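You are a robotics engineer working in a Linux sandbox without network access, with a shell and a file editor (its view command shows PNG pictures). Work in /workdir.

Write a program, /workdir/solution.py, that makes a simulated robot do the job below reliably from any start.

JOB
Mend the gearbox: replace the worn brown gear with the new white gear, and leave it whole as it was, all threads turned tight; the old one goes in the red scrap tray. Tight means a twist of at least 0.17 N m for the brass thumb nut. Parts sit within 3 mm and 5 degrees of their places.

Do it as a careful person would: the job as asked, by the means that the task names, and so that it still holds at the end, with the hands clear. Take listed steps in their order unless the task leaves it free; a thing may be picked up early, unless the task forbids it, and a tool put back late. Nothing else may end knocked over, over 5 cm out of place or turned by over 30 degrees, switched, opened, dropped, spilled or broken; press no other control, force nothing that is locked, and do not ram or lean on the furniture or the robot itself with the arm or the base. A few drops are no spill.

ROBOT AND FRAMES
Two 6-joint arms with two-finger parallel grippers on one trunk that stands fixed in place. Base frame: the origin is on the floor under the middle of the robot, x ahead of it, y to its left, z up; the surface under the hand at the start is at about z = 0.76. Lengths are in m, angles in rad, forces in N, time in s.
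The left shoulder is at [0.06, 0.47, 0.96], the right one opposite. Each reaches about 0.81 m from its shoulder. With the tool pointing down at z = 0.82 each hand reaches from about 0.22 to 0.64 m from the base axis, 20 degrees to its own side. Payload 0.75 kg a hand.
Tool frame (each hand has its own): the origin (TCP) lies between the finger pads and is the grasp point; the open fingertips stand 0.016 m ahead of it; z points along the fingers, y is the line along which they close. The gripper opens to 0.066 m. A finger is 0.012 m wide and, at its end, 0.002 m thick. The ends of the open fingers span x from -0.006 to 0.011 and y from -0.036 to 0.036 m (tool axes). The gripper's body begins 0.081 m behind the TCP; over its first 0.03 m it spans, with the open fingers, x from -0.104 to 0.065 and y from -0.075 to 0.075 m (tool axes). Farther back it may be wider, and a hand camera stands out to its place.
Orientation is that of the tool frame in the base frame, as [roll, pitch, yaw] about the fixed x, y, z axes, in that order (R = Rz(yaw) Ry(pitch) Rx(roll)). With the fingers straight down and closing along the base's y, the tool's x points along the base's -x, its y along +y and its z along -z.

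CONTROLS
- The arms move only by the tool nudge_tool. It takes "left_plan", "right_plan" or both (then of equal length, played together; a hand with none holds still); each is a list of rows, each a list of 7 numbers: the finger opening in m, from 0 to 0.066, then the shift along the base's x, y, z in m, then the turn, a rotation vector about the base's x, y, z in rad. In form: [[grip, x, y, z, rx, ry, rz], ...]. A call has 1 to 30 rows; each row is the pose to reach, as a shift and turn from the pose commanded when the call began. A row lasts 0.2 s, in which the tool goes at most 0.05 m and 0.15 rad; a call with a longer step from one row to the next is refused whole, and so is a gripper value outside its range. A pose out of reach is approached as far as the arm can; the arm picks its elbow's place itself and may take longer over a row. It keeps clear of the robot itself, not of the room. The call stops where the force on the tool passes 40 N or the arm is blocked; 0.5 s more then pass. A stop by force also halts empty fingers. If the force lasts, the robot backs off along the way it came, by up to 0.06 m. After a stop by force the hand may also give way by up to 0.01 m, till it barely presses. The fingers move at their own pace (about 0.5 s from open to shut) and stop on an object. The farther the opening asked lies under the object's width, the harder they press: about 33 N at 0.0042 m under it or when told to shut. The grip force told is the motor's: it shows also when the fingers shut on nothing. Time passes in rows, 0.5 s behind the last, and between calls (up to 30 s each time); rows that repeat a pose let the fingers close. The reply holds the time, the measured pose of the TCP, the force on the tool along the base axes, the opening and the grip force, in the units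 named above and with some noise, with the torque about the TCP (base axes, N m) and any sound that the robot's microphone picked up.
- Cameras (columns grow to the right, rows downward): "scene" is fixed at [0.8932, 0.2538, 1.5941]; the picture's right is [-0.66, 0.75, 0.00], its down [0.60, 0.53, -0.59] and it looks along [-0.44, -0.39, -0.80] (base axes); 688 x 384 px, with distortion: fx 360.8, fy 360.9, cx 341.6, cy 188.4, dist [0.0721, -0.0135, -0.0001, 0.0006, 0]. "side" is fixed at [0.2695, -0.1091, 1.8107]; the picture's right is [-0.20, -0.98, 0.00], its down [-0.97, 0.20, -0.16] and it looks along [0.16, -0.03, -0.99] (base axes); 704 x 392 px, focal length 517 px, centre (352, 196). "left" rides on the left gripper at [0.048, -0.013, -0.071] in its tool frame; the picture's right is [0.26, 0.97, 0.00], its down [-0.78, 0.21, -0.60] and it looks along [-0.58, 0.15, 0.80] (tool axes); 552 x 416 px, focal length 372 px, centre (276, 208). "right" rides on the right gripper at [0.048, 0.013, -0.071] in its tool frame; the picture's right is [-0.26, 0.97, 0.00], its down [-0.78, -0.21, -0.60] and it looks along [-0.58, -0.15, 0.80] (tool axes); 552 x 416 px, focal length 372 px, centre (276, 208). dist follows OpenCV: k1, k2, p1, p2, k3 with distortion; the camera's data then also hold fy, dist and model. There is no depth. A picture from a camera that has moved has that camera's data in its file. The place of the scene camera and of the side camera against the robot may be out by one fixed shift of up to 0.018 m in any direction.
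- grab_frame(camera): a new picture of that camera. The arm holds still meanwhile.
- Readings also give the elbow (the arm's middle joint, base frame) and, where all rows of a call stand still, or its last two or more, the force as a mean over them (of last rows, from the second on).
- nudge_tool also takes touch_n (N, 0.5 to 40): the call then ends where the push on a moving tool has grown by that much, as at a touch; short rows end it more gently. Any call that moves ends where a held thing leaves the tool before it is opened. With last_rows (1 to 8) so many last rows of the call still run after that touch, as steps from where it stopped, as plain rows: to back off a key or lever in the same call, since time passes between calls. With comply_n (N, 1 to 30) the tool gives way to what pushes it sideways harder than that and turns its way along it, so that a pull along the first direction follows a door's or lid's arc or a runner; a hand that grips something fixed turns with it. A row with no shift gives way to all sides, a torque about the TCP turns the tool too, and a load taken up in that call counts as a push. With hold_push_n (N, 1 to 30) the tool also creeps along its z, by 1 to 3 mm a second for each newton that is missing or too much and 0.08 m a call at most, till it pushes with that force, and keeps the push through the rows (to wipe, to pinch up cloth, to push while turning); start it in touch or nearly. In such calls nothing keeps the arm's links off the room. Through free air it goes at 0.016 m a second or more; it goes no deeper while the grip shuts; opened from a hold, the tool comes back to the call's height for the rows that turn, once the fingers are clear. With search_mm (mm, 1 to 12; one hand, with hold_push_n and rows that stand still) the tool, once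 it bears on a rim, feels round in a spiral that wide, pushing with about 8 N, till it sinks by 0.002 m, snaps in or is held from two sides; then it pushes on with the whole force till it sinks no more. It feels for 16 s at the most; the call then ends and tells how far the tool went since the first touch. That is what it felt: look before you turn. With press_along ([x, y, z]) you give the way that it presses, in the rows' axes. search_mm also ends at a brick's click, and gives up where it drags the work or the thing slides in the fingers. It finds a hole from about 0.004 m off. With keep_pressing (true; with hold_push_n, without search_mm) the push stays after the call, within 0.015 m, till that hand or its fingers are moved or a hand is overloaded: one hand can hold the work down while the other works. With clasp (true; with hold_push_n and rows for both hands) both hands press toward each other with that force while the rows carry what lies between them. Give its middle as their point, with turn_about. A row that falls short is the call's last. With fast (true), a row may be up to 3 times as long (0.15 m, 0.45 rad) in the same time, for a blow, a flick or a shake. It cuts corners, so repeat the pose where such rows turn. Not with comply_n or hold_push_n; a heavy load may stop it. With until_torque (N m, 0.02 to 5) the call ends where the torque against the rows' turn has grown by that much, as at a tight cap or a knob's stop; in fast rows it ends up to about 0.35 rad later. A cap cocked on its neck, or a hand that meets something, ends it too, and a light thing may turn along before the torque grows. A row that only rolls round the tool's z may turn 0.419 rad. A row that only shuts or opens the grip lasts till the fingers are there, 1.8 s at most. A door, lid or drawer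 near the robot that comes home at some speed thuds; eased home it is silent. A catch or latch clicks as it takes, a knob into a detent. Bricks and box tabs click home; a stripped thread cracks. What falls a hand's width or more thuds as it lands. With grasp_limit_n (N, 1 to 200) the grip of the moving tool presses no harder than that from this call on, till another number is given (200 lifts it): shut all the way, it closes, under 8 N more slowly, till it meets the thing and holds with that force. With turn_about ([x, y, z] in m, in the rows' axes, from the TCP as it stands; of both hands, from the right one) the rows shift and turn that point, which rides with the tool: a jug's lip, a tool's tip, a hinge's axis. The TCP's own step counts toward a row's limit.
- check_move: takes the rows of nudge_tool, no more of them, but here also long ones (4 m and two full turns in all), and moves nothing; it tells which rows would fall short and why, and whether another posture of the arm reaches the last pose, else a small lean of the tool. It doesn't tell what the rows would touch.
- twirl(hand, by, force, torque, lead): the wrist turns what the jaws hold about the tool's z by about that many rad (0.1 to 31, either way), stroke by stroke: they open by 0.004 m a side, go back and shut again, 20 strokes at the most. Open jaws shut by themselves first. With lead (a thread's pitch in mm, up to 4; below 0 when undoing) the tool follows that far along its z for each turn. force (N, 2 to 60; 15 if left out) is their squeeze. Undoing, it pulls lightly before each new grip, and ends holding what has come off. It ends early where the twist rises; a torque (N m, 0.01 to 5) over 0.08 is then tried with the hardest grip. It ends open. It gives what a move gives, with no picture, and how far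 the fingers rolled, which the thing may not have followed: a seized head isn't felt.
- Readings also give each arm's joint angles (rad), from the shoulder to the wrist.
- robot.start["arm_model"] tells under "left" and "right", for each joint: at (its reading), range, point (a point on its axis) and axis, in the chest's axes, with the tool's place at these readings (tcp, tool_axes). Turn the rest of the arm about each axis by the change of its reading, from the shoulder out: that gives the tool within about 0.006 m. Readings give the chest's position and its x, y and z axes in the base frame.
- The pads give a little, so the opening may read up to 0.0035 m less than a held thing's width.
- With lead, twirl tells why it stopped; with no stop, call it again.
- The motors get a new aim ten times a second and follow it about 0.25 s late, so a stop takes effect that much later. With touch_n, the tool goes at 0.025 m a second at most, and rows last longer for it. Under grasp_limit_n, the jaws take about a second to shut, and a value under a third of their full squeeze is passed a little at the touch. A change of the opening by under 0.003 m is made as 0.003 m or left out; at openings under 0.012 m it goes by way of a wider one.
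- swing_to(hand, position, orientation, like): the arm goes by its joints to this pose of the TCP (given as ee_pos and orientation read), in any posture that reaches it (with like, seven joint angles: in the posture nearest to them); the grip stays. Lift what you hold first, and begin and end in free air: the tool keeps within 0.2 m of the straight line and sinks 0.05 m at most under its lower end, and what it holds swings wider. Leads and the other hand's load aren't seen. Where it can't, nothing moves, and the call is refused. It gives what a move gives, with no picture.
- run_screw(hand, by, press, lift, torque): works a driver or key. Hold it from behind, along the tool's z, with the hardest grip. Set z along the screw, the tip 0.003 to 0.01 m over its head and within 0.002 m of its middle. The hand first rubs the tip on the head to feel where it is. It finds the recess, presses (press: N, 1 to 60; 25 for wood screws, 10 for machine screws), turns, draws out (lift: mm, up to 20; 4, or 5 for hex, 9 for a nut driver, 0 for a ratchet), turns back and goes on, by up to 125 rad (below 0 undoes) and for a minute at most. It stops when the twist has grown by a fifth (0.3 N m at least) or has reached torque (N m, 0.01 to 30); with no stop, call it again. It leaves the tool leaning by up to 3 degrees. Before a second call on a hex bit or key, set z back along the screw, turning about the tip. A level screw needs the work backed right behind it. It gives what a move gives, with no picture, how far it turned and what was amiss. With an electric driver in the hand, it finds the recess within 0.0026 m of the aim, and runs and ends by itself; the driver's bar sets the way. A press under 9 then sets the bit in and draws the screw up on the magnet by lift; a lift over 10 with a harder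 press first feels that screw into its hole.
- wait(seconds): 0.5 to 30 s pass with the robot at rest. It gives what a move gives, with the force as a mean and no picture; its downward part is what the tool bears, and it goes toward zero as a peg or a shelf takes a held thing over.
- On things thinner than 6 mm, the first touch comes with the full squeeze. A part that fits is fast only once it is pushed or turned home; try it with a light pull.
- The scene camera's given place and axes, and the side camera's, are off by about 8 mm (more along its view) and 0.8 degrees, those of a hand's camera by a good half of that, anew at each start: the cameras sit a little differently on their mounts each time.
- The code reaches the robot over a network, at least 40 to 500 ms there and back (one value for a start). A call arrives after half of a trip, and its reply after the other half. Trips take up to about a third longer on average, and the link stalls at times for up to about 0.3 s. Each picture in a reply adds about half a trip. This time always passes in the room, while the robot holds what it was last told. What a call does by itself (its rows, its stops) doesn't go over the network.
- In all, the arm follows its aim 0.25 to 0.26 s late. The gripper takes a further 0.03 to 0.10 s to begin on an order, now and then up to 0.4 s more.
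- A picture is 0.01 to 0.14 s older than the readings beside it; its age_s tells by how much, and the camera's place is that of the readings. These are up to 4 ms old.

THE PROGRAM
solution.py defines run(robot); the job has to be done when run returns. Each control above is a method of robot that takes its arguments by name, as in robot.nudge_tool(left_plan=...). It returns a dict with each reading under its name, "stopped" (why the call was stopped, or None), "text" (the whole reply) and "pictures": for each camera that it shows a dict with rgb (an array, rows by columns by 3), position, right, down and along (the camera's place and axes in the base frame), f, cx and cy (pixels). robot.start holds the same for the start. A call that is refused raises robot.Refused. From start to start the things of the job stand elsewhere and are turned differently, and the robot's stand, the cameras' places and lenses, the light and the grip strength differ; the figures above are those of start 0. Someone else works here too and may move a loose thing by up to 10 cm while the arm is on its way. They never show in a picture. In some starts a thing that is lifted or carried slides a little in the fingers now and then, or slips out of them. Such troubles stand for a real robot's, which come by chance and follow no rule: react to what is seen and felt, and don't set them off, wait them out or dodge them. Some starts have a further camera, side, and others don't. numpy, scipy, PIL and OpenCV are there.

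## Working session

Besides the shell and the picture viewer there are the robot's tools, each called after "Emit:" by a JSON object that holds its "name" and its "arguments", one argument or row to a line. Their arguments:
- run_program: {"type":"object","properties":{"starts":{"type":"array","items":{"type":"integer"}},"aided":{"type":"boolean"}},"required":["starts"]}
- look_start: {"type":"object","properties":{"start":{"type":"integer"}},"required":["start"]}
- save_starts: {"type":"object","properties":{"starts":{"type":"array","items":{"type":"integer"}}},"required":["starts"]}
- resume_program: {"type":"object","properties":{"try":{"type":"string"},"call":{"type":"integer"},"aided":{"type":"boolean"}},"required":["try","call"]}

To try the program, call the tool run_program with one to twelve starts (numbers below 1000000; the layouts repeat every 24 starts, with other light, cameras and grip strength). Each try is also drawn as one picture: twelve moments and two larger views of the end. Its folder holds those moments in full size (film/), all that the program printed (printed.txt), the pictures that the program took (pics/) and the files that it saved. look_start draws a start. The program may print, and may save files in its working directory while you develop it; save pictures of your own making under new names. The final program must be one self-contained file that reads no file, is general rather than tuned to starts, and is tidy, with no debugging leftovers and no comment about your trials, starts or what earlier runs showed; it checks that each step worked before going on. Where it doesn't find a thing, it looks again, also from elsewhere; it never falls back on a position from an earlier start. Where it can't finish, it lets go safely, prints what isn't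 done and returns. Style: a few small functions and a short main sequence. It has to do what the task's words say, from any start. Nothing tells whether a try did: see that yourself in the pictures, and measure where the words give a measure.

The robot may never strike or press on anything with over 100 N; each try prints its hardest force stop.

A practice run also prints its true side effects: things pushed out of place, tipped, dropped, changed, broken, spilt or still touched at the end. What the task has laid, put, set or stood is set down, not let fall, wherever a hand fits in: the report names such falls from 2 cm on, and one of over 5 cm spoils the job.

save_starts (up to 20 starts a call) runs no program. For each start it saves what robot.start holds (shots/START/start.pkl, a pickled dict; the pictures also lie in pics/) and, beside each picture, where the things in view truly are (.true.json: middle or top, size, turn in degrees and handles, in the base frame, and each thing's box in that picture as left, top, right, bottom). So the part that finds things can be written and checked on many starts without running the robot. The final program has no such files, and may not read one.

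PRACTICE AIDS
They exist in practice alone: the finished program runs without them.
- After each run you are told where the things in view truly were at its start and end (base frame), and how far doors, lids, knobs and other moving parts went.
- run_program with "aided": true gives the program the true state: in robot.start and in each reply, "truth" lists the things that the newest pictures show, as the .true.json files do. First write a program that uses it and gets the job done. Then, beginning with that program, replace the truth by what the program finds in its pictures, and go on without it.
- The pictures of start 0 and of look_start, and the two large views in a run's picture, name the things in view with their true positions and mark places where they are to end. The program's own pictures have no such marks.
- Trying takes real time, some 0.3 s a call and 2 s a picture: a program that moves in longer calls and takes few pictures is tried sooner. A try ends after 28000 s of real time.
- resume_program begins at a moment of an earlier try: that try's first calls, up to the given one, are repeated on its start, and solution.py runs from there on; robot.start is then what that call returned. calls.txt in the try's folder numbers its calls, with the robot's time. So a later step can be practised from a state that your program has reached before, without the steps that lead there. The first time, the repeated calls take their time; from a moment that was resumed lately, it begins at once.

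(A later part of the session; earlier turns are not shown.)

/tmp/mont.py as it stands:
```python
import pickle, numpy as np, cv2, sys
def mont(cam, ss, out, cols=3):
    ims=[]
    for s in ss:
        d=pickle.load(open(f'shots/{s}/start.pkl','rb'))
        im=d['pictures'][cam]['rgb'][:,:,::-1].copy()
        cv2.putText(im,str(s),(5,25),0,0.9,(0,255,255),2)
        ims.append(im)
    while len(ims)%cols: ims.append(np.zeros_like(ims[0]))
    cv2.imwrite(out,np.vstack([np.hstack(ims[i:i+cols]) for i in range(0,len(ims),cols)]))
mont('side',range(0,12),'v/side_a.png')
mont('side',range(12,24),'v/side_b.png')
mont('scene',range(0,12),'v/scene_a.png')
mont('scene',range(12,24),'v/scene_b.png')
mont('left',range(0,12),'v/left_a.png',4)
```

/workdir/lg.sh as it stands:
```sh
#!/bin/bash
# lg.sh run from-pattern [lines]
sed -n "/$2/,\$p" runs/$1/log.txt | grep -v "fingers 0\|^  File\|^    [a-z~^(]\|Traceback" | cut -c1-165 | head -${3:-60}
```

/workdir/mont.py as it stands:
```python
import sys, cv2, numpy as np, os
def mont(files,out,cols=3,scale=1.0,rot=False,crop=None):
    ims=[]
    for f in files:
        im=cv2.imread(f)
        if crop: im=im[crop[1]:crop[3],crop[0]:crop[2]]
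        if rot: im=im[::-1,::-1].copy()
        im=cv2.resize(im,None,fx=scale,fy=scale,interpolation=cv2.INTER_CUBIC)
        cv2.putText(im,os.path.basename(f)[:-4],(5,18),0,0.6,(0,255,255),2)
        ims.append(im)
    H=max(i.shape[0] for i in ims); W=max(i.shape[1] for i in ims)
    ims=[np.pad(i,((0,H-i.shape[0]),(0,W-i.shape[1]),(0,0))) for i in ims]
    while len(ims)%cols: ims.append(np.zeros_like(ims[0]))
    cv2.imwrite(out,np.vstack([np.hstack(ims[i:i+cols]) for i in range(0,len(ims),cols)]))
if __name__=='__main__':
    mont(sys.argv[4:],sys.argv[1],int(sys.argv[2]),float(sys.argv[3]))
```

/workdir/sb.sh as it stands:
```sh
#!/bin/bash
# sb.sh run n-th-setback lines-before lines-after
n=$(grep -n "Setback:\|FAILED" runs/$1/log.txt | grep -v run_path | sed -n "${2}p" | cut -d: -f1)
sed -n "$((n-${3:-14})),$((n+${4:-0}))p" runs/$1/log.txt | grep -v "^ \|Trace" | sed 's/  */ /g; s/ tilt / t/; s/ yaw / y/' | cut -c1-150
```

Emit:
{"name": "run_program", "arguments": {
  "starts": [24,25,26,27,28,29,30,31,32,33,34,35],
  "aided": true
}}

```text
start 24: the program ran to its end; ended at 578 s after 339 calls; force stops 0; side effects: none; picture: runs/027_start24/film.png
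truly, at the start (base frame, m): motor on its service plate middle [0.541, -0.184, 0.818], turned -80.0 degrees; new white gear middle [0.459, 0.012, 0.777], turned -117.0 degrees; gearbox cover middle [0.515, -0.123, 0.831], turned -80.0 degrees; brass thumb nut middle [0.507, -0.077, 0.855], turned -80.0 degrees; brass thumb nut middle [0.523, -0.168, 0.855], turned -80.0 degrees; pull knob middle [0.516, -0.13, 0.877], turned -80.0 degrees; red scrap tray top [0.367, -0.268, 0.764], turned -76.0 degrees; red scrap tray middle [0.367, -0.268, 0.774], turned -76.0 degrees; service board middle [0.463, 0.136, 0.768], turned -73.0 degrees
truly, at the end (base frame, m): motor on its service plate middle [0.545, -0.18, 0.818], turned -83.0 degrees; new white gear middle [0.355, -0.1, 0.77], turned 173.0 degrees; gearbox cover middle [0.523, -0.117, 0.846], turned -105.0 degrees; brass thumb nut middle [0.453, -0.475, 0.769], turned 109.0 degrees; brass thumb nut middle [0.438, -0.395, 0.769], turned 145.0 degrees; pull knob middle [0.525, -0.439, 0.773], turned 179.0 degrees; red scrap tray middle [0.367, -0.268, 0.774], turned -76.0 degrees; new white capacitor middle [0.581, 0.637, 0.769], turned -70.0 degrees; test block lid middle [0.623, 0.4, 0.79], turned to -0.0 degrees (shut 0.0, open 100.0); quick-connect test block middle [0.63, 0.4, 0.781], turned -90.0 degrees
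truly, parts that move: test block lid turns from 0 (shut) to 100 (open) degrees: -0 at the start, -0 to -0 on the way, -0 at the end; meter test key slides from 0 (shut) to 2 (open) mm: -0 at the start, -0 to -0 on the way, -0 at the end; upper loop-side guard clip turns from 0 (shut) to 80 (open) degrees: 80 at the start, 80 to 80 on the way, 80 at the end; fan head turns from 0 (shut) to 35 (open) degrees: 0.1 at the start, 0.1 to 0.1 on the way, 0.1 at the end; lower loop-side guard clip turns from 0 (shut) to 80 (open) degrees: 80 at the start, 80 to 80 on the way, 80 at the end
DROP thumb nut step 3 at [ 444. -394.  885.] G [ 255. -123.   42.]
Setback: the thumb nut slipped out of the fingers
Setback: the cover slipped out of the fingers
FAILED in step 5 Unfinished("the gearbox can't be found")

start 25: the program ran to its end; ended at 1273 s after 751 calls; force stops 0; side effects: none; picture: runs/027_start25/film.png
truly, at the start (base frame, m): motor on its service plate middle [0.493, 0.029, 0.818], turned -79.0 degrees; new white gear middle [0.473, 0.278, 0.779], turned 102.0 degrees; gearbox cover middle [0.466, 0.09, 0.831], turned -79.0 degrees; brass thumb nut middle [0.457, 0.135, 0.855], turned -79.0 degrees; brass thumb nut middle [0.475, 0.045, 0.855], turned -79.0 degrees; pull knob middle [0.467, 0.082, 0.877], turned -79.0 degrees; red scrap tray top [0.323, -0.037, 0.764], turned -82.0 degrees; red scrap tray middle [0.323, -0.037, 0.774], turned -82.0 degrees; service board middle [0.412, 0.361, 0.768], turned -71.0 degrees; leaflet middle [0.723, 0.323, 0.893], turned -85.0 degrees; upper loop-side guard clip middle [0.783, 0.026, 1.06], turned to 80.0 degrees (shut 0.0, open 80.0)
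truly, at the end (base frame, m): motor on its service plate middle [0.49, 0.03, 0.818], turned -77.0 degrees; gearbox cover middle [0.46, 0.091, 0.831], turned -77.0 degrees; brass thumb nut middle [0.451, 0.135, 0.855], turned 133.0 degrees; brass thumb nut middle [0.471, 0.046, 0.855], turned 99.0 degrees; pull knob middle [0.463, 0.083, 0.877], turned -77.0 degrees; worn brown gear middle [0.33, -0.04, 0.774], turned -56.0 degrees; red scrap tray top [0.323, -0.037, 0.764], turned -82.0 degrees; service board middle [0.412, 0.361, 0.768], turned -71.0 degrees; test block lid middle [0.573, 0.65, 0.79], turned to -0.0 degrees (shut 0.0, open 100.0); quick-connect test block middle [0.58, 0.65, 0.781], turned -90.0 degrees
truly, parts that move: upper loop-side guard clip turns from 0 (shut) to 80 (open) degrees: 80 at the start, 80 to 80 on the way, 80 at the end; test block lid turns from 0 (shut) to 100 (open) degrees: -0 at the start, -0 to -0 on the way, -0 at the end; fan head turns from 0 (shut) to 35 (open) degrees: 0.1 at the start, 0.1 to 0.1 on the way, 0.1 at the end; lower loop-side guard clip turns from 0 (shut) to 80 (open) degrees: 80 at the start, 80 to 80 on the way, 80 at the end; fan rotor turns from 0 (shut) to 360 (open) degrees: -0.1 at the start, -0.1 to -0.1 on the way, -0.1 at the end
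DROP thumb nut step 4 at [360. 524. 851.] G [-440.   -6.    8.]
Setback: the thumb nut slipped out of the fingers
DROP collar step 9 at [492. 151. 949.] G [-48.  40. 106.]
Setback: the collar slipped out of the fingers
DROP cover step 10 at [427. 635. 873.] G [-533.   85.   30.]
Setback: the cover slipped out of the fingers
Setback: the thumb nut is not where it was
DONE real 1688

start 26: the program ran to its end; ended at 807 s after 421 calls; force stops 0; side effects: none; picture: runs/027_start26/film.png
truly, at the start (base frame, m): motor on its service plate middle [0.488, -0.214, 0.818], turned -102.0 degrees; new white gear middle [0.37, 0.162, 0.779], turned 35.0 degrees; gearbox cover middle [0.487, -0.147, 0.831], turned -102.0 degrees; brass thumb nut middle [0.496, -0.102, 0.855], turned -102.0 degrees; brass thumb nut middle [0.477, -0.192, 0.855], turned -102.0 degrees; pull knob middle [0.485, -0.155, 0.877], turned -102.0 degrees; red scrap tray top [0.323, -0.223, 0.764], turned -98.0 degrees; red scrap tray middle [0.323, -0.223, 0.774], turned -98.0 degrees; service board middle [0.408, 0.227, 0.768], turned -84.0 degrees
truly, at the end (base frame, m): motor on its service plate middle [0.488, -0.214, 0.818], turned -102.0 degrees; new white gear middle [0.484, -0.155, 0.818], turned 41.0 degrees; gearbox cover middle [0.491, -0.22, 0.863], turned -116.0 degrees; brass thumb nut middle [0.402, -0.456, 0.769], turned 91.0 degrees; brass thumb nut middle [0.482, -0.473, 0.769], turned 135.0 degrees; pull knob middle [0.334, -0.407, 0.773], turned -167.0 degrees; red scrap tray top [0.323, -0.223, 0.764], turned -98.0 degrees; test block lid middle [0.573, 0.45, 0.79], turned to -0.0 degrees (shut 0.0, open 100.0); quick-connect test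 block middle [0.58, 0.45, 0.781], turned -90.0 degrees; red scrap tray middle [0.323, -0.223, 0.774], turned -98.0 degrees; service board middle [0.408, 0.227, 0.768], turned -84.0 degrees
truly, parts that move: test block lid turns from 0 (shut) to 100 (open) degrees: -0 at the start, -0 to -0 on the way, -0 at the end; fan head turns from 0 (shut) to 35 (open) degrees: 0.1 at the start, 0.1 to 0.1 on the way, 0.1 at the end; fan rotor turns from 0 (shut) to 360 (open) degrees: -0.1 at the start, -0.1 to -0.1 on the way, -0.1 at the end; fan tilt joint turns from 0 (shut) to 25 (open) degrees: -0 at the start, -0 to -0 on the way, -0 at the end
DROP cover step 10 at [ 491. -195.  940.] G [48.  9. 98.]
Setback: the cover slipped out of the fingers
FAILED in step 10 Unfinished("the gearbox can't be found")

start 27: the program ran to its end; ended at 1111 s after 529 calls; force stops 7, the hardest at 40 N; side effects: gearbox motor is still touched; picture: runs/027_start27/film.png
truly, at the start (base frame, m): motor on its service plate middle [0.5, -0.122, 0.818], turned -85.0 degrees; new white gear middle [0.412, 0.195, 0.779], turned 16.0 degrees; gearbox cover middle [0.479, -0.059, 0.831], turned -85.0 degrees; brass thumb nut middle [0.474, -0.013, 0.855], turned -85.0 degrees; brass thumb nut middle [0.483, -0.105, 0.855], turned -85.0 degrees; pull knob middle [0.479, -0.067, 0.877], turned -85.0 degrees; red scrap tray top [0.32, -0.096, 0.764], turned -86.0 degrees; red scrap tray middle [0.32, -0.096, 0.774], turned -86.0 degrees; service board middle [0.449, 0.286, 0.768], turned -90.0 degrees
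truly, at the end (base frame, m): motor on its service plate middle [0.481, -0.105, 0.818], turned -80.0 degrees; new white gear middle [0.456, -0.052, 0.818], turned 28.0 degrees; clutch collar middle [0.456, -0.052, 0.835], turned -87.0 degrees; gearbox cover middle [0.393, -0.076, 0.781], turned -80.0 degrees; brass thumb nut middle [0.542, -0.373, 0.769], turned 91.0 degrees; brass thumb nut middle [0.347, -0.241, 0.769], turned 172.0 degrees; pull knob middle [0.468, -0.378, 0.773], turned -167.0 degrees; worn brown gear middle [0.31, -0.095, 0.774], turned -111.0 degrees; red scrap tray top [0.307, -0.096, 0.764], turned -84.0 degrees; red scrap tray middle [0.307, -0.096, 0.774], turned -84.0 degrees; service board middle [0.449, 0.286, 0.768], turned -90.0 degrees; red motor lead middle [0.755, -0.197, 0.832]; leaflet middle [0.727, 0.242, 0.893], turned -101.0 degrees; taped splice middle [0.714, -0.307, 0.765], turned -90.0 degrees; fan head middle [0.82, -0.204, 0.861], turned to 0.1 degrees (shut 0.0, open 35.0); upper loop-side guard clip middle [0.783, -0.073, 1.06], turned to 80.0 degrees (shut 0.0, open 80.0)
truly, parts that move: test block lid turns from 0 (shut) to 100 (open) degrees: -0 at the start, -0 to -0 on the way, -0 at the end; upper loop-side guard clip turns from 0 (shut) to 80 (open) degrees: 80 at the start, 80 to 80 on the way, 80 at the end; fan head turns from 0 (shut) to 35 (open) degrees: 0.1 at the start, 0.1 to 0.1 on the way, 0.1 at the end; lower loop-side guard clip turns from 0 (shut) to 80 (open) degrees: 80 at the start, 80 to 80 on the way, 80 at the end
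DROP knob step 2 at [ 458. -366.  878.] G [309. -42.  36.]
Setback: the knob slipped out of the fingers
Setback: the thumb nut slipped out of the fingers
DROP cover step 10 at [475. -68. 933.] G [14.  8. 92.]
Setback: the cover slipped out of the fingers
Setback: the left hand ran into something
Setback: the left hand ran into something
Setback: the left hand ran into something
Setback: the left hand ran into something
Setback: the left hand ran into something
FAILED in step 10 Unfinished('the left hand ran into something')
Setback: the left hand ran into something
Setback: the left hand ran into something

start 28: the program ran to its end; ended at 1426 s after 696 calls; force stops 0; side effects: none; picture: runs/027_start28/film.png
truly, at the start (base frame, m): motor on its service plate middle [0.479, 0.089, 0.818], turned -87.0 degrees; new white gear middle [0.299, 0.371, 0.779], turned -127.0 degrees; gearbox cover middle [0.46, 0.153, 0.831], turned -87.0 degrees; brass thumb nut middle [0.457, 0.199, 0.855], turned -87.0 degrees; brass thumb nut middle [0.463, 0.107, 0.855], turned -87.0 degrees; pull knob middle [0.46, 0.145, 0.877], turned -87.0 degrees; red scrap tray top [0.326, 0.011, 0.764], turned -87.0 degrees; red scrap tray middle [0.326, 0.011, 0.774], turned -87.0 degrees; service board middle [0.402, 0.415, 0.768], turned -78.0 degrees; leaflet middle [0.706, 0.244, 0.893], turned -91.0 degrees
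truly, at the end (base frame, m): motor on its service plate middle [0.477, 0.089, 0.818], turned -86.0 degrees; new white gear middle [0.459, 0.145, 0.818], turned 164.0 degrees; gearbox cover middle [0.457, 0.154, 0.831], turned -86.0 degrees; brass thumb nut middle [0.455, 0.199, 0.855], turned 149.0 degrees; brass thumb nut middle [0.461, 0.107, 0.855], turned 150.0 degrees; pull knob middle [0.458, 0.145, 0.877], turned 33.0 degrees; worn brown gear middle [0.328, 0.013, 0.774], turned -47.0 degrees; red scrap tray top [0.326, 0.011, 0.764], turned -87.0 degrees; service board middle [0.402, 0.415, 0.768], turned -78.0 degrees; test block lid middle [0.572, 0.65, 0.79], turned to -0.0 degrees (shut 0.0, open 100.0); quick-connect test block middle [0.58, 0.65, 0.781], turned -90.0 degrees
truly, parts that move: test block lid turns from 0 (shut) to 100 (open) degrees: -0 at the start, -0 to -0 on the way, -0 at the end; fan head turns from 0 (shut) to 35 (open) degrees: 0.1 at the start, 0.1 to 0.1 on the way, 0.1 at the end; meter test key slides from 0 (shut) to 2 (open) mm: -0 at the start, -0 to -0 on the way, -0 at the end
DROP knob step 2 at [340. 155. 947.] G [ -10. -119.  105.]
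Setback: the knob slipped out of the fingers
DROP thumb nut step 3 at [312. 212. 855.] G [ -69. -144.   13.]
Setback: the thumb nut slipped out of the fingers
Setback: the cover slipped out of the fingers
DROP cover step 10 at [412. 386. 942.] G [-238.  -33.  100.]
Setback: the cover slipped out of the fingers
DONE real 1807

start 29: the program ran to its end; ended at 1189 s after 609 calls; force stops 1, the hardest at 40 N; side effects: none; picture: runs/027_start29/film.png
truly, at the start (base frame, m): motor on its service plate middle [0.487, -0.136, 0.818], turned -100.0 degrees; new white gear middle [0.397, 0.061, 0.776], turned 118.0 degrees; gearbox cover middle [0.484, -0.069, 0.831], turned -100.0 degrees; brass thumb nut middle [0.492, -0.024, 0.855], turned -100.0 degrees; brass thumb nut middle [0.476, -0.115, 0.855], turned -100.0 degrees; pull knob middle [0.482, -0.077, 0.877], turned -100.0 degrees; red scrap tray top [0.309, -0.219, 0.764], turned -84.0 degrees; service board middle [0.422, 0.18, 0.768], turned -99.0 degrees; red scrap tray middle [0.309, -0.219, 0.774], turned -84.0 degrees
truly, at the end (base frame, m): motor on its service plate middle [0.483, -0.144, 0.818], turned -106.0 degrees; new white gear middle [0.484, -0.085, 0.818], turned 119.0 degrees; clutch collar middle [0.484, -0.086, 0.835], turned -109.0 degrees; gearbox cover middle [0.474, -0.411, 0.784], turned -179.0 degrees; brass thumb nut middle [0.499, -0.391, 0.77], turned 90.0 degrees; brass thumb nut middle [0.351, -0.342, 0.769], turned 131.0 degrees; pull knob middle [0.421, -0.368, 0.773], turned -168.0 degrees; red scrap tray top [0.309, -0.219, 0.764], turned -84.0 degrees; test block lid middle [0.573, 0.45, 0.79], turned to -0.0 degrees (shut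 0.0, open 100.0); new white capacitor middle [0.531, 0.687, 0.769], turned -70.0 degrees; quick-connect test block middle [0.58, 0.45, 0.781], turned -90.0 degrees; red scrap tray middle [0.309, -0.219, 0.774], turned -84.0 degrees; new black capacitor middle [0.603, 0.719, 0.769], turned -20.0 degrees; service board middle [0.422, 0.18, 0.768], turned -99.0 degrees
truly, parts that move: test block lid turns from 0 (shut) to 100 (open) degrees: -0 at the start, -0 to -0 on the way, -0 at the end; meter test key slides from 0 (shut) to 2 (open) mm: -0 at the start, -0 to -0 on the way, -0 at the end; upper loop-side guard clip turns from 0 (shut) to 80 (open) degrees: 80 at the start, 80 to 80 on the way, 80 at the end; fan head turns from 0 (shut) to 35 (open) degrees: 0.1 at the start, 0.1 to 0.1 on the way, 0.1 at the end; lower loop-side guard clip turns from 0 (shut) to 80 (open) degrees: 80 at the start, 80 to 80 on the way, 80 at the end; fan rotor turns from 0 (shut) to 360 (open) degrees: -0.1 at the start, -0.1 to -0.1 on the way, -0.1 at the end
DROP thumb nut step 3 at [ 350. -346.  887.] G [292. -86.  44.]
Setback: the thumb nut slipped out of the fingers
DROP worn gear step 7 at [ 341. -200.  948.] G [ 149. -121.  105.]
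Setback: the worn gear slipped out of the fingers
DROP cover step 10 at [ 459. -397.  942.] G [324.  30.  99.]
Setback: the cover slipped out of the fingers
Setback: the cover is not where it was
Setback: the cover can't be found
Setback: the cover is not where it was
Setback: the right hand ran into something
Setback: the cover slipped out of the fingers
FAILED in step 10 Unfinished('the cover slipped out of the fingers')

start 30: the program ran to its end; ended at 1696 s after 850 calls; force stops 0; side effects: none; picture: runs/027_start30/film.png
truly, at the start (base frame, m): motor on its service plate middle [0.484, -0.091, 0.818], turned -81.0 degrees; new white gear middle [0.442, 0.189, 0.779], turned -130.0 degrees; gearbox cover middle [0.459, -0.029, 0.831], turned -81.0 degrees; brass thumb nut middle [0.451, 0.016, 0.855], turned -81.0 degrees; brass thumb nut middle [0.466, -0.074, 0.855], turned -81.0 degrees; pull knob middle [0.46, -0.037, 0.877], turned -81.0 degrees; red scrap tray top [0.313, -0.139, 0.764], turned -92.0 degrees; red scrap tray middle [0.313, -0.139, 0.774], turned -92.0 degrees; service board middle [0.427, 0.257, 0.768], turned -105.0 degrees; upper loop-side guard clip middle [0.783, -0.123, 1.06], turned to 80.0 degrees (shut 0.0, open 80.0); red motor lead middle [0.755, -0.247, 0.832]
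truly, at the end (base frame, m): motor on its service plate middle [0.483, -0.09, 0.818], turned -81.0 degrees; new white gear middle [0.459, -0.037, 0.818], turned -109.0 degrees; gearbox cover middle [0.458, -0.028, 0.831], turned -81.0 degrees; brass thumb nut middle [0.45, 0.017, 0.855], turned 43.0 degrees; brass thumb nut middle [0.465, -0.074, 0.855], turned 118.0 degrees; pull knob middle [0.459, -0.037, 0.877], turned -81.0 degrees; worn brown gear middle [0.311, -0.136, 0.774], turned -130.0 degrees; red scrap tray top [0.313, -0.139, 0.764], turned -92.0 degrees; test block lid middle [0.572, 0.5, 0.79], turned to -0.0 degrees (shut 0.0, open 100.0); quick-connect test block middle [0.58, 0.5, 0.781], turned -90.0 degrees; service board middle [0.427, 0.257, 0.768], turned -105.0 degrees
truly, parts that move: upper loop-side guard clip turns from 0 (shut) to 80 (open) degrees: 80 at the start, 80 to 80 on the way, 80 at the end; test block lid turns from 0 (shut) to 100 (open) degrees: -0 at the start, -0 to -0 on the way, -0 at the end; fan head turns from 0 (shut) to 35 (open) degrees: 0.1 at the start, 0.1 to 0.1 on the way, 0.1 at the end; fan tilt joint turns from 0 (shut) to 25 (open) degrees: -0 at the start, -0 to -0 on the way, -0 at the end
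DROP thumb nut step 4 at [ 478. -387.  888.] G [354. -54.  44.]
Setback: the thumb nut slipped out of the fingers
DROP new gear step 8 at [359. -34. 947.] G [ -12. -107.  104.]
Setback: the new gear slipped out of the fingers
Setback: the cover doesn't go home
DROP thumb nut step 11 at [ 468. -268.  943.] G [238. -37. 100.]
Setback: the thumb nut slipped out of the fingers
DONE real 2159

start 31: the program ran to its end; ended at 1369 s after 686 calls; force stops 0; side effects: none; picture: runs/027_start31/film.png
truly, at the start (base frame, m): motor on its service plate middle [0.503, 0.08, 0.818], turned -93.0 degrees; new white gear middle [0.388, 0.429, 0.779], turned 147.0 degrees; gearbox cover middle [0.491, 0.145, 0.831], turned -93.0 degrees; brass thumb nut middle [0.494, 0.191, 0.855], turned -93.0 degrees; brass thumb nut middle [0.489, 0.1, 0.855], turned -93.0 degrees; pull knob middle [0.491, 0.137, 0.877], turned -93.0 degrees; red scrap tray top [0.308, 0.101, 0.764], turned -85.0 degrees; red scrap tray middle [0.308, 0.101, 0.774], turned -85.0 degrees; service board middle [0.412, 0.468, 0.768], turned -91.0 degrees; upper loop-side guard clip middle [0.783, 0.126, 1.06], turned to 80.0 degrees (shut 0.0, open 80.0)
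truly, at the end (base frame, m): motor on its service plate middle [0.501, 0.081, 0.818], turned -92.0 degrees; new white gear middle [0.489, 0.139, 0.818], turned 19.0 degrees; gearbox cover middle [0.488, 0.147, 0.831], turned -92.0 degrees; brass thumb nut middle [0.491, 0.193, 0.855], turned 140.0 degrees; brass thumb nut middle [0.487, 0.101, 0.855], turned 129.0 degrees; pull knob middle [0.488, 0.139, 0.877], turned -92.0 degrees; worn brown gear middle [0.312, 0.101, 0.774], turned -63.0 degrees; red scrap tray top [0.308, 0.101, 0.764], turned -85.0 degrees; service board middle [0.412, 0.468, 0.768], turned -91.0 degrees; test block lid middle [0.573, 0.75, 0.79], turned to -0.0 degrees (shut 0.0, open 100.0)
truly, parts that move: upper loop-side guard clip turns from 0 (shut) to 80 (open) degrees: 80 at the start, 80 to 80 on the way, 80 at the end; test block lid turns from 0 (shut) to 100 (open) degrees: -0 at the start, -0 to -0 on the way, -0 at the end; fan head turns from 0 (shut) to 35 (open) degrees: 0.1 at the start, 0.1 to 0.1 on the way, 0.1 at the end; lower loop-side guard clip turns from 0 (shut) to 80 (open) degrees: 80 at the start, 80 to 80 on the way, 80 at the end; fan rotor turns from 0 (shut) to 360 (open) degrees: -0.1 at the start, -0.1 to -0.1 on the way, -0.1 at the end
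DROP thumb nut step 3 at [305. 325. 849.] G [-152. -200.    5.]
Setback: the thumb nut slipped out of the fingers
DROP cover step 5 at [454. 506. 953.] G [-337.  -57.  109.]
Setback: the cover slipped out of the fingers
DROP thumb nut step 11 at [569. 352. 935.] G [-185.   63.   91.]
Setback: the thumb nut slipped out of the fingers
DONE real 1792

start 32: the program ran to its end; ended at 2041 s after 927 calls; force stops 0; side effects: none; picture: runs/027_start32/film.png
truly, at the start (base frame, m): motor on its service plate middle [0.509, -0.205, 0.818], turned -85.0 degrees; new white gear middle [0.419, 0.053, 0.779], turned -40.0 degrees; gearbox cover middle [0.488, -0.141, 0.831], turned -85.0 degrees; brass thumb nut middle [0.484, -0.095, 0.855], turned -85.0 degrees; brass thumb nut middle [0.492, -0.187, 0.855], turned -85.0 degrees; pull knob middle [0.489, -0.149, 0.877], turned -85.0 degrees; red scrap tray top [0.333, -0.294, 0.764], turned -79.0 degrees; service board middle [0.438, 0.109, 0.768], turned -90.0 degrees; red scrap tray middle [0.333, -0.294, 0.774], turned -79.0 degrees
truly, at the end (base frame, m): motor on its service plate middle [0.506, -0.204, 0.818], turned -84.0 degrees; gearbox cover middle [0.484, -0.14, 0.831], turned -84.0 degrees; brass thumb nut middle [0.48, -0.095, 0.855], turned -159.0 degrees; brass thumb nut middle [0.489, -0.186, 0.855], turned 155.0 degrees; pull knob middle [0.485, -0.149, 0.877], turned -108.0 degrees; worn brown gear middle [0.331, -0.295, 0.774], turned -138.0 degrees; red scrap tray top [0.333, -0.294, 0.764], turned -79.0 degrees; new white capacitor middle [0.531, 0.587, 0.769], turned -70.0 degrees; red scrap tray middle [0.333, -0.294, 0.774], turned -79.0 degrees; test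 block lid middle [0.572, 0.35, 0.79], turned to -0.0 degrees (shut 0.0, open 100.0); new black capacitor middle [0.603, 0.619, 0.769], turned -20.0 degrees; quick-connect test block middle [0.58, 0.35, 0.781], turned -90.0 degrees; insulating tape middle [0.52, 0.8, 0.769], turned -90.0 degrees
truly, parts that move: test block lid turns from 0 (shut) to 100 (open) degrees: -0 at the start, -0 to -0 on the way, -0 at the end; meter test key slides from 0 (shut) to 2 (open) mm: -0 at the start, -0 to -0 on the way, -0 at the end; upper loop-side guard clip turns from 0 (shut) to 80 (open) degrees: 80 at the start, 80 to 80 on the way, 80 at the end; fan head turns from 0 (shut) to 35 (open) degrees: 0.1 at the start, 0.1 to 0.1 on the way, 0.1 at the end; fan tilt joint turns from 0 (shut) to 25 (open) degrees: -0 at the start, -0 to -0 on the way, -0 at the end; lower loop-side guard clip turns from 0 (shut) to 80 (open) degrees: 80 at the start, 80 to 80 on the way, 80 at the end; fan rotor turns from 0 (shut) to 360 (open) degrees: -0.1 at the start, -0.1 to -0.1 on the way, -0.1 at the end
DROP thumb nut step 3 at [ 340. -120.  888.] G [ -34. -148.   48.]
Setback: the thumb nut slipped out of the fingers
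DROP cover step 5 at [ 465. -447.  954.] G [304. -57. 115.]
Setback: the cover slipped out of the fingers
DROP worn gear step 7 at [ 451. -183.  942.] G [ 40. -44. 103.]
Setback: the worn gear slipped out of the fingers
Setback: the fingers don't get around the worn gear
Setback: the fingers don't get around the worn gear
Setback: the fingers don't get around the worn gear
Setback: the new gear is not where it was
Setback: the thumb nut is not where it was
DONE real 2545

start 33: the program ran to its end; ended at 1601 s after 783 calls; force stops 0; side effects: none; picture: runs/027_start33/film.png
truly, at the start (base frame, m): motor on its service plate middle [0.49, -0.127, 0.818], turned -85.0 degrees; new white gear middle [0.306, 0.103, 0.779], turned 65.0 degrees; gearbox cover middle [0.469, -0.064, 0.831], turned -85.0 degrees; brass thumb nut middle [0.465, -0.018, 0.855], turned -85.0 degrees; brass thumb nut middle [0.473, -0.11, 0.855], turned -85.0 degrees; pull knob middle [0.47, -0.072, 0.877], turned -85.0 degrees; red scrap tray top [0.306, -0.233, 0.764], turned -85.0 degrees; service board middle [0.412, 0.176, 0.768], turned -84.0 degrees; red scrap tray middle [0.306, -0.233, 0.774], turned -85.0 degrees
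truly, at the end (base frame, m): motor on its service plate middle [0.487, -0.127, 0.818], turned -83.0 degrees; new white gear middle [0.465, -0.073, 0.818], turned 103.0 degrees; gearbox cover middle [0.464, -0.064, 0.831], turned -83.0 degrees; brass thumb nut middle [0.458, -0.019, 0.855], turned 100.0 degrees; brass thumb nut middle [0.469, -0.11, 0.855], turned 129.0 degrees; pull knob middle [0.465, -0.072, 0.877], turned -85.0 degrees; worn brown gear middle [0.305, -0.232, 0.774], turned -136.0 degrees; red scrap tray top [0.306, -0.233, 0.764], turned -85.0 degrees; test block lid middle [0.573, 0.45, 0.79], turned to -0.0 degrees (shut 0.0, open 100.0); quick-connect test block middle [0.58, 0.45, 0.781], turned -90.0 degrees; red scrap tray middle [0.306, -0.233, 0.774], turned -85.0 degrees
truly, parts that move: test block lid turns from 0 (shut) to 100 (open) degrees: -0 at the start, -0 to -0 on the way, -0 at the end; meter test key slides from 0 (shut) to 2 (open) mm: -0 at the start, -0 to -0 on the way, -0 at the end; upper loop-side guard clip turns from 0 (shut) to 80 (open) degrees: 80 at the start, 80 to 80 on the way, 80 at the end; fan head turns from 0 (shut) to 35 (open) degrees: 0.1 at the start, 0.1 to 0.1 on the way, 0.1 at the end; fan tilt joint turns from 0 (shut) to 25 (open) degrees: -0 at the start, -0 to -0 on the way, -0 at the end; fan rotor turns from 0 (shut) to 360 (open) degrees: -0.1 at the start, -0.1 to -0.1 on the way, -0.1 at the end
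DROP knob step 2 at [326. -97. 925.] G [  18. -146.   81.]
Setback: the knob slipped out of the fingers
DROP thumb nut step 3 at [ 439. -376.  853.] G [306. -59.   9.]
Setback: the thumb nut slipped out of the fingers
Setback: the fingers missed the thumb nut
DROP thumb nut step 4 at [ 543. -379.  890.] G [320.  42.  46.]
Setback: the thumb nut slipped out of the fingers
DONE real 2019

start 34: the program ran to its end; ended at 816 s after 498 calls; force stops 3, the hardest at 40 N; side effects: none; picture: runs/027_start34/film.png
truly, at the start (base frame, m): motor on its service plate middle [0.485, -0.2, 0.818], turned -85.0 degrees; new white gear middle [0.367, 0.104, 0.779], turned -77.0 degrees; gearbox cover middle [0.464, -0.137, 0.831], turned -85.0 degrees; brass thumb nut middle [0.46, -0.091, 0.855], turned -85.0 degrees; brass thumb nut middle [0.468, -0.183, 0.855], turned -85.0 degrees; pull knob middle [0.465, -0.145, 0.877], turned -85.0 degrees; red scrap tray top [0.329, -0.236, 0.764], turned -85.0 degrees; service board middle [0.401, 0.101, 0.768], turned -75.0 degrees; red scrap tray middle [0.329, -0.236, 0.774], turned -85.0 degrees
truly, at the end (base frame, m): motor on its service plate middle [0.484, -0.201, 0.818], turned -85.0 degrees; new white gear middle [0.296, -0.066, 0.77], turned -90.0 degrees; gearbox cover middle [0.47, -0.135, 0.849], turned -93.0 degrees; brass thumb nut middle [0.488, -0.457, 0.769], turned 128.0 degrees; brass thumb nut middle [0.403, -0.434, 0.769], turned 141.0 degrees; pull knob middle [0.347, -0.367, 0.773], turned -166.0 degrees; red scrap tray top [0.329, -0.236, 0.764], turned -85.0 degrees; red scrap tray middle [0.329, -0.236, 0.774], turned -85.0 degrees; test block lid middle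 [0.573, 0.4, 0.79], turned to -0.0 degrees (shut 0.0, open 100.0); quick-connect test block middle [0.58, 0.4, 0.781], turned -90.0 degrees
truly, parts that move: test block lid turns from 0 (shut) to 100 (open) degrees: -0 at the start, -0 to -0 on the way, -0 at the end; meter test key slides from 0 (shut) to 2 (open) mm: -0 at the start, -0 to -0 on the way, -0 at the end; upper loop-side guard clip turns from 0 (shut) to 80 (open) degrees: 80 at the start, 80 to 80 on the way, 80 at the end; fan head turns from 0 (shut) to 35 (open) degrees: 0.1 at the start, 0.1 to 0.1 on the way, 0.1 at the end; lower loop-side guard clip turns from 0 (shut) to 80 (open) degrees: 80 at the start, 80 to 80 on the way, 80 at the end; fan tilt joint turns from 0 (shut) to 25 (open) degrees: -0 at the start, -0 to -0 on the way, -0 at the end; fan rotor turns from 0 (shut) to 360 (open) degrees: -0.1 at the start, -0.1 to -0.1 on the way, -0.1 at the end
DROP thumb nut step 3 at [ 398. -443.  819.] G [289. -91. -22.]
Setback: the thumb nut slipped out of the fingers
Setback: the cover slipped out of the fingers
Setback: the right hand ran into something
Setback: the right hand ran into something
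Setback: the right hand ran into something
FAILED in step 5 Unfinished("the gearbox can't be found")

start 35: the program ran to its end; ended at 1904 s after 858 calls; force stops 0; side effects: none; picture: runs/027_start35/film.png
truly, at the start (base frame, m): motor on its service plate middle [0.494, -0.148, 0.818], turned -87.0 degrees; new white gear middle [0.321, 0.156, 0.779], turned 26.0 degrees; gearbox cover middle [0.476, -0.084, 0.831], turned -87.0 degrees; brass thumb nut middle [0.474, -0.038, 0.855], turned -87.0 degrees; brass thumb nut middle [0.478, -0.13, 0.855], turned -87.0 degrees; pull knob middle [0.476, -0.092, 0.877], turned -87.0 degrees; red scrap tray top [0.338, -0.197, 0.764], turned -83.0 degrees; red scrap tray middle [0.338, -0.197, 0.774], turned -83.0 degrees; service board middle [0.423, 0.175, 0.768], turned -73.0 degrees; upper loop-side guard clip middle [0.783, -0.173, 1.06], turned to 80.0 degrees (shut 0.0, open 80.0)
truly, at the end (base frame, m): motor on its service plate middle [0.489, -0.148, 0.818], turned -85.0 degrees; new white gear middle [0.469, -0.092, 0.818], turned 53.0 degrees; gearbox cover middle [0.468, -0.084, 0.831], turned -85.0 degrees; brass thumb nut middle [0.463, -0.039, 0.855], turned 39.0 degrees; brass thumb nut middle [0.472, -0.13, 0.855], turned 114.0 degrees; pull knob middle [0.455, -0.41, 0.77], turned -88.0 degrees; worn brown gear middle [0.338, -0.196, 0.774], turned -122.0 degrees; red scrap tray top [0.338, -0.197, 0.764], turned -83.0 degrees; test block lid middle [0.572, 0.45, 0.79], turned to -0.0 degrees (shut 0.0, open 100.0); quick-connect test block middle [0.58, 0.45, 0.781], turned -90.0 degrees; red scrap tray middle [0.338, -0.197, 0.774], turned -83.0 degrees
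truly, parts that move: upper loop-side guard clip turns from 0 (shut) to 80 (open) degrees: 80 at the start, 80 to 80 on the way, 80 at the end; test block lid turns from 0 (shut) to 100 (open) degrees: -0 at the start, -0 to -0 on the way, -0 at the end; meter test key slides from 0 (shut) to 2 (open) mm: -0 at the start, -0 to -0 on the way, -0 at the end; fan head turns from 0 (shut) to 35 (open) degrees: 0.1 at the start, 0.1 to 0.1 on the way, 0.1 at the end; fan tilt joint turns from 0 (shut) to 25 (open) degrees: -0 at the start, -0 to -0 on the way, -0 at the end; fan rotor turns from 0 (shut) to 360 (open) degrees: -0.1 at the start, -0.1 to -0.1 on the way, -0.1 at the end
DROP knob step 2 at [ 520. -339.  944.] G [258.  34. 102.]
Setback: the knob slipped out of the fingers
DROP cover step 5 at [ 434. -307.  952.] G [220. -51. 110.]
Setback: the cover slipped out of the fingers
DROP thumb nut step 12 at [ 360. -330.  868.] G [ 237. -125.   26.]
Setback: the thumb nut slipped out of the fingers
Setback: the knob is not where it was
Setback: the fingers missed the knob
Setback: the fingers missed the knob
Setback: the fingers missed the knob
Setback: the fingers missed the knob
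Setback: the fingers missed the knob
FAILED in step 13 Unfinished('the fingers missed the knob')
```

```bash
cd /workdir; for r in 24 28 34; do echo == $r; ./lg.sh 027_start$r "STEP 5" 17 | sed 's/  */ /g; s/ tilt / t/; s/ yaw / y/' | cut -c1-135 | tail -n +6; done; echo; ./sb.sh 027_start27 2 9
```

```text
== 24
[268 p70 t470] line miss [-2.4 -3.3 -3.6] r G [12. -3. -2.8] z[-5.9 -0.9] F[-7.7 -5.7 1.2] w65.9
[269 p70 t472] line miss [ 1.3 1.1 -0.1] r G [8.5 1.5 0.8] z[-6.4 0.2] F[ 2.3 0.2 -1.9] w65.9
[270 p70 t473] grip r G [7.4 0.7 0.8] z[-6.5 0.2] F[10.3 6.9 0.1] w55.3 ff 33.3
[271 p71 t473] fit COVER 0.74 at [ 519. -129.2 813.7] t0.3 y-78.8
[271 p71 t473] hold [ 3.74 -0.12 29.96] t[-6.43 0.07]
[272 p71 t477] STOP stopped in row 13 (right hand): the held thing left the tool; the commanded pose is now the measured one
[272 p71 t477] Setback: the cover slipped out of the fingers
[273 p71 t478] grip r G [ 4.8 8.1 54.8] z[-7. 1.1] F[6.8 3.9 1.6] w65.9 ff 0.0
[274 p71 t479] grip r G [ 4.8 8. 54.7] z[-7. 1.1] F[5.1 3.7 1.1] w65.9 ff 0.0
[275 p71 t482] line miss [1.4 1.2 1.5] r G [ 3.9 9.6 96.2] z[-7.1 1.1] F[-15.9 -10.8 -4.4] w65.9
[277 p72 t486] track box 0.51 at [ 525.4 -116.6 843.4] t0.1 y-82.2
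[279 p73 t488] match box 0.24 at [ 521.5 -117.7 857.8] t0.3 y-88.4
== 28
[239 p64 t489] settle miss [-1.1 -0.9 2.5] l G [ 8.8 -1.2 24.5] z[0.1 0.3] F[ 0.5 -0.2 3. ] w66.0
[240 p65 t489] track box 0.81 at [457.9 149.2 841.7] y-87.3 
[241 p65 t493] line miss [-1. -0.6 -0.5] l G [ 8.5 -1. -0.5] z[-0.1 0. ] F[-0.2 -0.7 3.2] w66.0
[242 p65 t494] grip l G [ 8.3 -0.9 -0.7] z[-0.2 0.1] F[ 1.8 -0.8 3.6] w55.1 ff 33.1
[243 p66 t494] fit COVER 0.75 at [457.7 142.2 812.2] t0.5 y-86.9
[243 p66 t494] hold [ 1.25 0.33 28.75] t[-0.15 -0.27]
[244 p66 t500] line miss [ 4.6 -1.6 -1.1] l G [10.9 4.3 65.7] z[ 0.5 -0. ] F[-0.1 -1.6 -5.8] w55.1
[244 p66 t500] spot cover [356. 616. 760.]
[246 p67 t505] fit COVER 0.81 at [363.1 611.1 812.1] t2.5 y29.5
[246 p67 t505] hold [ 0.89 0.15 28.98] t[ 0.02 -0.29]
[247 p67 t510] line miss [-2.1 1.3 0.1] l W [354.7 617.8 790.1] z[0.2 0.1] F[1.4 0.1 2.3] w55.1
[248 p67 t511] send {'hold_push_n': 1, 'press_along': [0, 0, -1]} l W [354.4 617.3 788.9] z[0.2 0.1] F[ 1. -0.8 2.4] w55.1 M[0. 0.08 0.
== 34
[259 p71 t467] settle miss [ 1.3 -0.3 0.7] r G [ 8.4 1.2 22.7] z[0. 0.2] F[1.8 1.2 3.4] w66.0
[260 p72 t467] track box 0.67 at [ 464.5 -147.9 841.5] y-84.8 
[261 p72 t470] line miss [ 0.9 -0.2 0.7] r G [8.3 0.8 0.7] z[0. 0.1] F[1.4 0.2 3.8] w66.0
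[262 p72 t471] grip r G [8.3 0.8 0.3] z[0. 0.1] F[8. 5.2 8.4] w55.2 ff 33.0
[263 p73 t471] fit COVER 0.76 at [ 466.1 -156.2 811.5] t0.3 y-84.6
[263 p73 t471] hold [ 0.08 -0.05 30.36] t[0.23 0.06]
[264 p73 t475] STOP stopped in row 14 (right hand): the held thing left the tool; the commanded pose is now the measured one
[264 p73 t475] Setback: the cover slipped out of the fingers
[265 p73 t476] grip r G [ 4.4 7.6 57. ] z[-0.6 1.1] F[-3. -3.2 -1.2] w66.0 ff 0.1
[266 p73 t477] grip r G [ 4.4 7.6 57. ] z[-0.6 1.1] F[-4.6 -2.7 -1.1] w66.0 ff 0.1
[267 p73 t481] line miss [ 1.6 1.1 -0.6] r G [ 3.5 9.3 96.4] z[-0.5 0.9] F[ 0.4 -0.9 -5.1] w66.0
[269 p74 t483] track box 0.48 at [ 465.2 -148.2 841.4] t0.1 y-85.1

[298 p87 t646] send {'grasp_limit_n': 15} r G [-43.9 -0.9 34.5] z[-8.7 9.1] F[-4.1 -5. -3.3] w24.0 M[ 0.11 -0.14 -0.15] q6 -2.68
[299 p87 t648] grip r G [-44. -0.7 34.4] z[-8.7 9.2] F[12.4 13.9 3.2] w23.5 ff 32.3
[300 p87 t650] line miss [-1.5 -2.2 -3.5] r G [-41.9 -2.6 39. ] z[-8. 8.6] F[-15.8 -18.8 -15.4] w23.5
[301 p87 t651] grip r G [-42. -2.7 39. ] z[-7.9 8.5] F[-14.2 -18.4 -14.7] w23.5 ff 31.6
[302 p88 t651] fit NUT 0.67 at [462. -8.5 852.5] t5.8 y-83.6
[302 p88 t651] hold [-1.03 -0.1 29.16] t[ 7.73 -0.08]
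[303 p88 t654] line miss [ -3.4 0. -15.8] r G [-42.4 -6.1 37.2] z[-7.2 7.1] F[ -9.9 -8.7 -13.1] w23.5
[303 p88 t654] spot thumb nut [ 530. -371. 760.]
[304 p88 t656] STOP stopped in row 3 (right hand): the held thing left the tool; the commanded pose is now the measured one
[304 p88 t656] Setback: the thumb nut slipped out of the fingers
```

```bash
cd /workdir; grep -h "FOUND\|PLAN" runs/027_start{25,28,30,31,33}/log.txt | grep -v "new gear.*tilt [0-4] " | sed 's/  */ /g; s/^\[[0-9]* //' | cut -c1-110 | awk 'NR<=44'; echo; grep "FOUND\|PLAN\|Setback" runs/027_start35/log.txt | sed 's/  */ /g; s/^\[[0-9]* //' | cut -c1-110 | tail -n +2 | head -24
```

```text
p68 t426] FOUND thumb nut [357.37 521.39 757.45] tilt 1 G [-438.33 -9.23 -85.57]
p114 t629] FOUND collar [492.52 234.39 756.8 ] tilt 0 G [-128.57 58.33 -86.33]
p132 t710] FOUND cover [425.82 633.51 756.09] tilt 0 G [-532.42 81.74 -86.82]
p176 t986] FOUND thumb nut [333.93 152.89 758.89] tilt 0 G [ -83.96 -113.25 -83.71]
p30 t143] FOUND knob [368.57 151.37 759.15] tilt 1 G [ -6.05 -90.88 -82.44]
p47 t320] FOUND thumb nut [308.21 214.93 757.95] tilt 1 G [ -71.86 -148.41 -83.69]
p115 t759] FOUND cover [357.64 618.12 756.19] tilt 0 G [-473.31 -74.81 -85.38]
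p123 t810] FOUND cover [396.19 403.81 764.76] tilt 0 G [-257.3 -48.22 -76.54]
p20 t84] PLAN 0.31 left tilt 1 7.338146996445211 [36.48 31.88 96.72 -1.64 44.21 4.14]
p71 t537] FOUND thumb nut [ 471.8 -386.93 760.52] tilt 0 G [353.52 -55.74 -82.57]
p138 t907] FOUND cover [ 339.9 -427.58 758.43] tilt 0 G [ 372.72 -191.79 -84.78]
p154 t995] FOUND thumb nut [ 473.81 -309.13 759.81] tilt 1 G [277.82 -39.46 -83.61]
p47 t303] FOUND thumb nut [305.46 323.36 758.45] tilt 1 G [-150.17 -200.21 -84.91]
p72 t507] FOUND cover [447.78 472.13 764.63] tilt 1 G [-302.43 -62.33 -78.56]
p128 t798] FOUND thumb nut [570.09 351.66 757.48] tilt 1 G [-184.84 65.35 -84.98]
p22 t96] PLAN 0.32 left tilt 1 8.722348656453091 [ 55.61 26.75 106.36 2.53 38.37 -2.43]
p35 t176] FOUND knob [318.08 -96.98 759.04] tilt 0 G [ 17.86 -154. -84.55]
p53 t347] FOUND thumb nut [ 435.66 -376.1 764.41] tilt 53 G [306.33 -62.29 -79.18]
p53 t347] PLAN 0.85 right tilt 53 35.369054946422 [ 8.5 48.09 75.78 11.47 90.24 -62.35]
p90 t659] FOUND thumb nut [ 539.84 -378.97 759.65] tilt 1 G [318.71 37.56 -83.78]

p20 t92] PLAN 0.05 left tilt 2 2.0412058480323703 [ 51.15 26.37 106.96 -0.73 44.74 0.11]
p30 t168] Setback: the knob slipped out of the fingers
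p34 t192] FOUND knob [ 512.82 -312.3 760.13] tilt 0 G [230.81 27.94 -82.05]
p74 t611] Setback: the cover slipped out of the fingers
p78 t635] FOUND cover [ 519.07 -413.03 757.65] tilt 0 G [331.2 27.47 -86.26]
p161 t1226] Setback: the thumb nut slipped out of the fingers
p165 t1246] FOUND thumb nut [ 357.75 -330.08 758.82] tilt 1 G [ 237.1 -126.44 -83.41]
p197 t1533] Setback: the knob is not where it was
p201 t1557] FOUND knob [ 525.62 -303.19 767.47] tilt 74 G [224.1 41.04 -74.65]
p201 t1557] PLAN 9.44 right tilt 74 37.941612445767376 [ 6.9 40.53 92.49 49.12 52.47 -137.58]
p225 t1716] FOUND knob [ 459.91 -133.56 856.4 ] tilt 3 G [49.17 -8.92 14.28]
p225 t1716] PLAN 0.03 right tilt 3 3.4914259480125125 [40.11 35.23 71.47 -0.62 69.17 2.07]
p228 t1735] Setback: the fingers missed the knob
p232 t1755] FOUND knob [ 459.62 -133.79 857.54] tilt 4 G [49.68 -9.15 15.47]
p232 t1755] PLAN 0.05 right tilt 4 4.024048786100837 [40.91 35.02 71.64 -2.59 69.15 -0. ]
p235 t1776] Setback: the fingers missed the knob
p239 t1796] FOUND knob [ 458.88 -134.12 856.65] tilt 1 G [49.66 -9.9 14.66]
p239 t1796] PLAN 0.03 right tilt 1 1.0103974242076312 [40.25 37.05 68.1 -0.91 73.25 4.31]
p242 t1815] Setback: the fingers missed the knob
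p246 t1834] FOUND knob [ 459.78 -133.99 857.58] tilt 4 G [49.91 -9.21 15.59]
p246 t1834] PLAN 0.05 right tilt 4 3.925666351452638 [40.58 34.87 71.88 -1.86 68.86 4.66]
p249 t1854] Setback: the fingers missed the knob
p253 t1874] FOUND knob [ 459.05 -133.28 857.15] tilt 3 G [49.03 -9.74 15.26]
p253 t1874] PLAN 0.03 right tilt 3 2.7955694787419145 [39.32 36.3 69.38 1.47 71.7 1.29]
```

```bash
cd /workdir; grep "^\[[0-9]* p\(19[5-9]\|20[0-9]\|21[0-2]\|22[3-5]\) " runs/027_start35/log.txt | grep -v "settle\|box\|send\|fit " | sed 's/  */ /g; s/^\[[0-9]* //; s/ tilt / t/; s/ yaw / y/' | cut -c1-120; cd runs/027_start35; python ../../mont.py ../../v/a.png 3 0.55 o201.jpg o204.jpg o205.jpg o206.jpg o208.jpg o225.jpg
```

```text
p195 t1516] match NUT 0.60 at [ 468.2 -130.1 842.1] t0.0 y-85.0
p195 t1516] ON PIN thumb nut [ 0.07 0.6 -0.07] 0.60 t0.0
p195 t1518] NUT -0.07 [-1.32 -0.1 -1.14] [-0.04 0.22 0.71]
p195 t1522] STOP stopped in row 8 (right hand): the torque grew by the amount asked; the commanded pose is now the measu
p195 t1522] TIGHTEN 2 True 0.20
p195 t1523] grip r G [45.7 0.7 25.5] z[0.1 0.4] F[-1.4 -0.2 0. ] w36.3 ff 0.1
p195 t1527] line miss [2.6 2.3 1. ] r G [43.7 3.5 66.5] z[-0. 0.5] F[ 1.6 1.9 -4.9] w36.3
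p196 t1527] match NUT 0.80 at [ 468.1 -129.9 841.6] t0.0 y-85.0
p196 t1527] ON PIN thumb nut [ 0.01 0.74 -0.46] 0.80 t0.0
p196 t1527] STEP 13 put_on knob real 1922 cpu 67
p197 t1533] track KNOB 0.21 at [ 511.9 -297.2 747.8] t0.2 y-0.0
p197 t1533] Setback: the knob is not where it was
p197 t1535] grip r W [ 513.2 -306.5 856.9] z[ 0.3 -3.4] F[0.7 0.3 3.6] w46.2 ff 0.0
p197 t1539] line miss [4.1 1. 3. ] r W [ 517.3 -305.6 899.9] z[ 0.9 -3.3] F[-0.2 0.5 -5.6] w46.2
p199 t1548] match KNOB 0.16 at [467.2 -91. 872.8] t0.0 y-84.8
p199 t1548] ON PIN knob [-0.55 2.28 30.63] 0.16 t0.0
p200 t1552] spot knob 0.57 at [ 526.9 -302.6 762.4] t73.7
p201 t1557] spot knob 0.55 at [ 525.6 -303.2 767.5] t73.9
p201 t1557] FOUND knob [ 525.62 -303.19 767.47] t74 G [224.1 41.04 -74.65]
p201 t1557] spot knob [ 455. -401. 760.]
p201 t1557] spot knob [311. -14. 760.]
p201 t1557] PLAN 9.44 right t74 37.941612445767376 [ 6.9 40.53 92.49 49.12 52.47 -137.58]
p202 t1572] track KNOB 0.71 at [ 528.5 -303.6 765.5] t76.6 y120.9
p203 t1576] track KNOB 0.70 at [ 527.7 -304.5 764.8] t77.2 y121.3
p204 t1580] track KNOB 0.69 at [ 527.6 -304.4 764.8] t77.1 y121.2
p204 t1584] line miss [-1.2 -1. -0.7] r W [ 518.8 -293.3 781.5] z[ 2.1 32.4] F[-10.1 -2.9 4.7] w36.0
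p204 t1585] grip r W [ 519.9 -292.5 781.6] z[ 2.3 32.5] F[-9.2 -1.6 4.1] w20.1 ff 33.1
p205 t1585] hold [20.6 -0.17 7.91] t[-54.28 -0.02]
p205 t1589] line miss [1.7 0.6 1.8] r W [ 521.6 -291.9 803.4] z[ 2.7 32.6] F[ 6.2 -0.2 -5.9] w20.1
p206 t1593] hold [21.99 -0.04 6.58] t[-54.26 0.1 ]
p206 t1598] line miss [-0.1 -0.6 1.2] r W [ 455.2 -401.1 787.8] z[19.9 32.1] F[-4.6 2.2 4.8] w20.1
p206 t1601] grip r W [ 455.8 -401.2 786.9] z[20.1 32.2] F[ 0.5 -0.2 1.2] w46.2 ff 0.0
p206 t1605] line miss [ 2.8 -1.1 -0.1] r W [ 444.5 -424.8 816.9] z[20.1 32.4] F[ 6.5 -0.6 -6. ] w46.2
p207 t1605] track KNOB 0.20 at [ 448.2 -414. 759.4] t2.9 y96.1
p208 t1612] spot knob 0.62 at [ 445.2 -419.5 761.2] t72.8
p209 t1617] spot knob 0.44 at [ 443.3 -420.3 766.9] t75.3
p210 t1621] spot knob 0.35 at [ 682.3 -401.4 771.7] t90.7
p211 t1626] spot knob 0.29 at [ 454. -403.7 780.5] t178.5
p212 t1631] spot knob 0.42 at [ 328. -212.8 773.2] t24.3
p223 t1706] spot knob 0.26 at [453.8 -99.6 770.7] t90.3
p224 t1712] spot knob 0.60 at [ 459.4 -135.1 859.4] t21.5
p225 t1716] spot knob 0.59 at [ 459.9 -133.6 856.4] t3.5
p225 t1716] FOUND knob [ 459.91 -133.56 856.4 ] t3 G [49.17 -8.92 14.28]
p225 t1716] spot knob [ 455. -401. 760.]
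p225 t1716] spot knob [311. -14. 760.]
p225 t1716] PLAN 0.03 right t3 3.4914259480125125 [40.11 35.23 71.47 -0.62 69.17 2.07]
```

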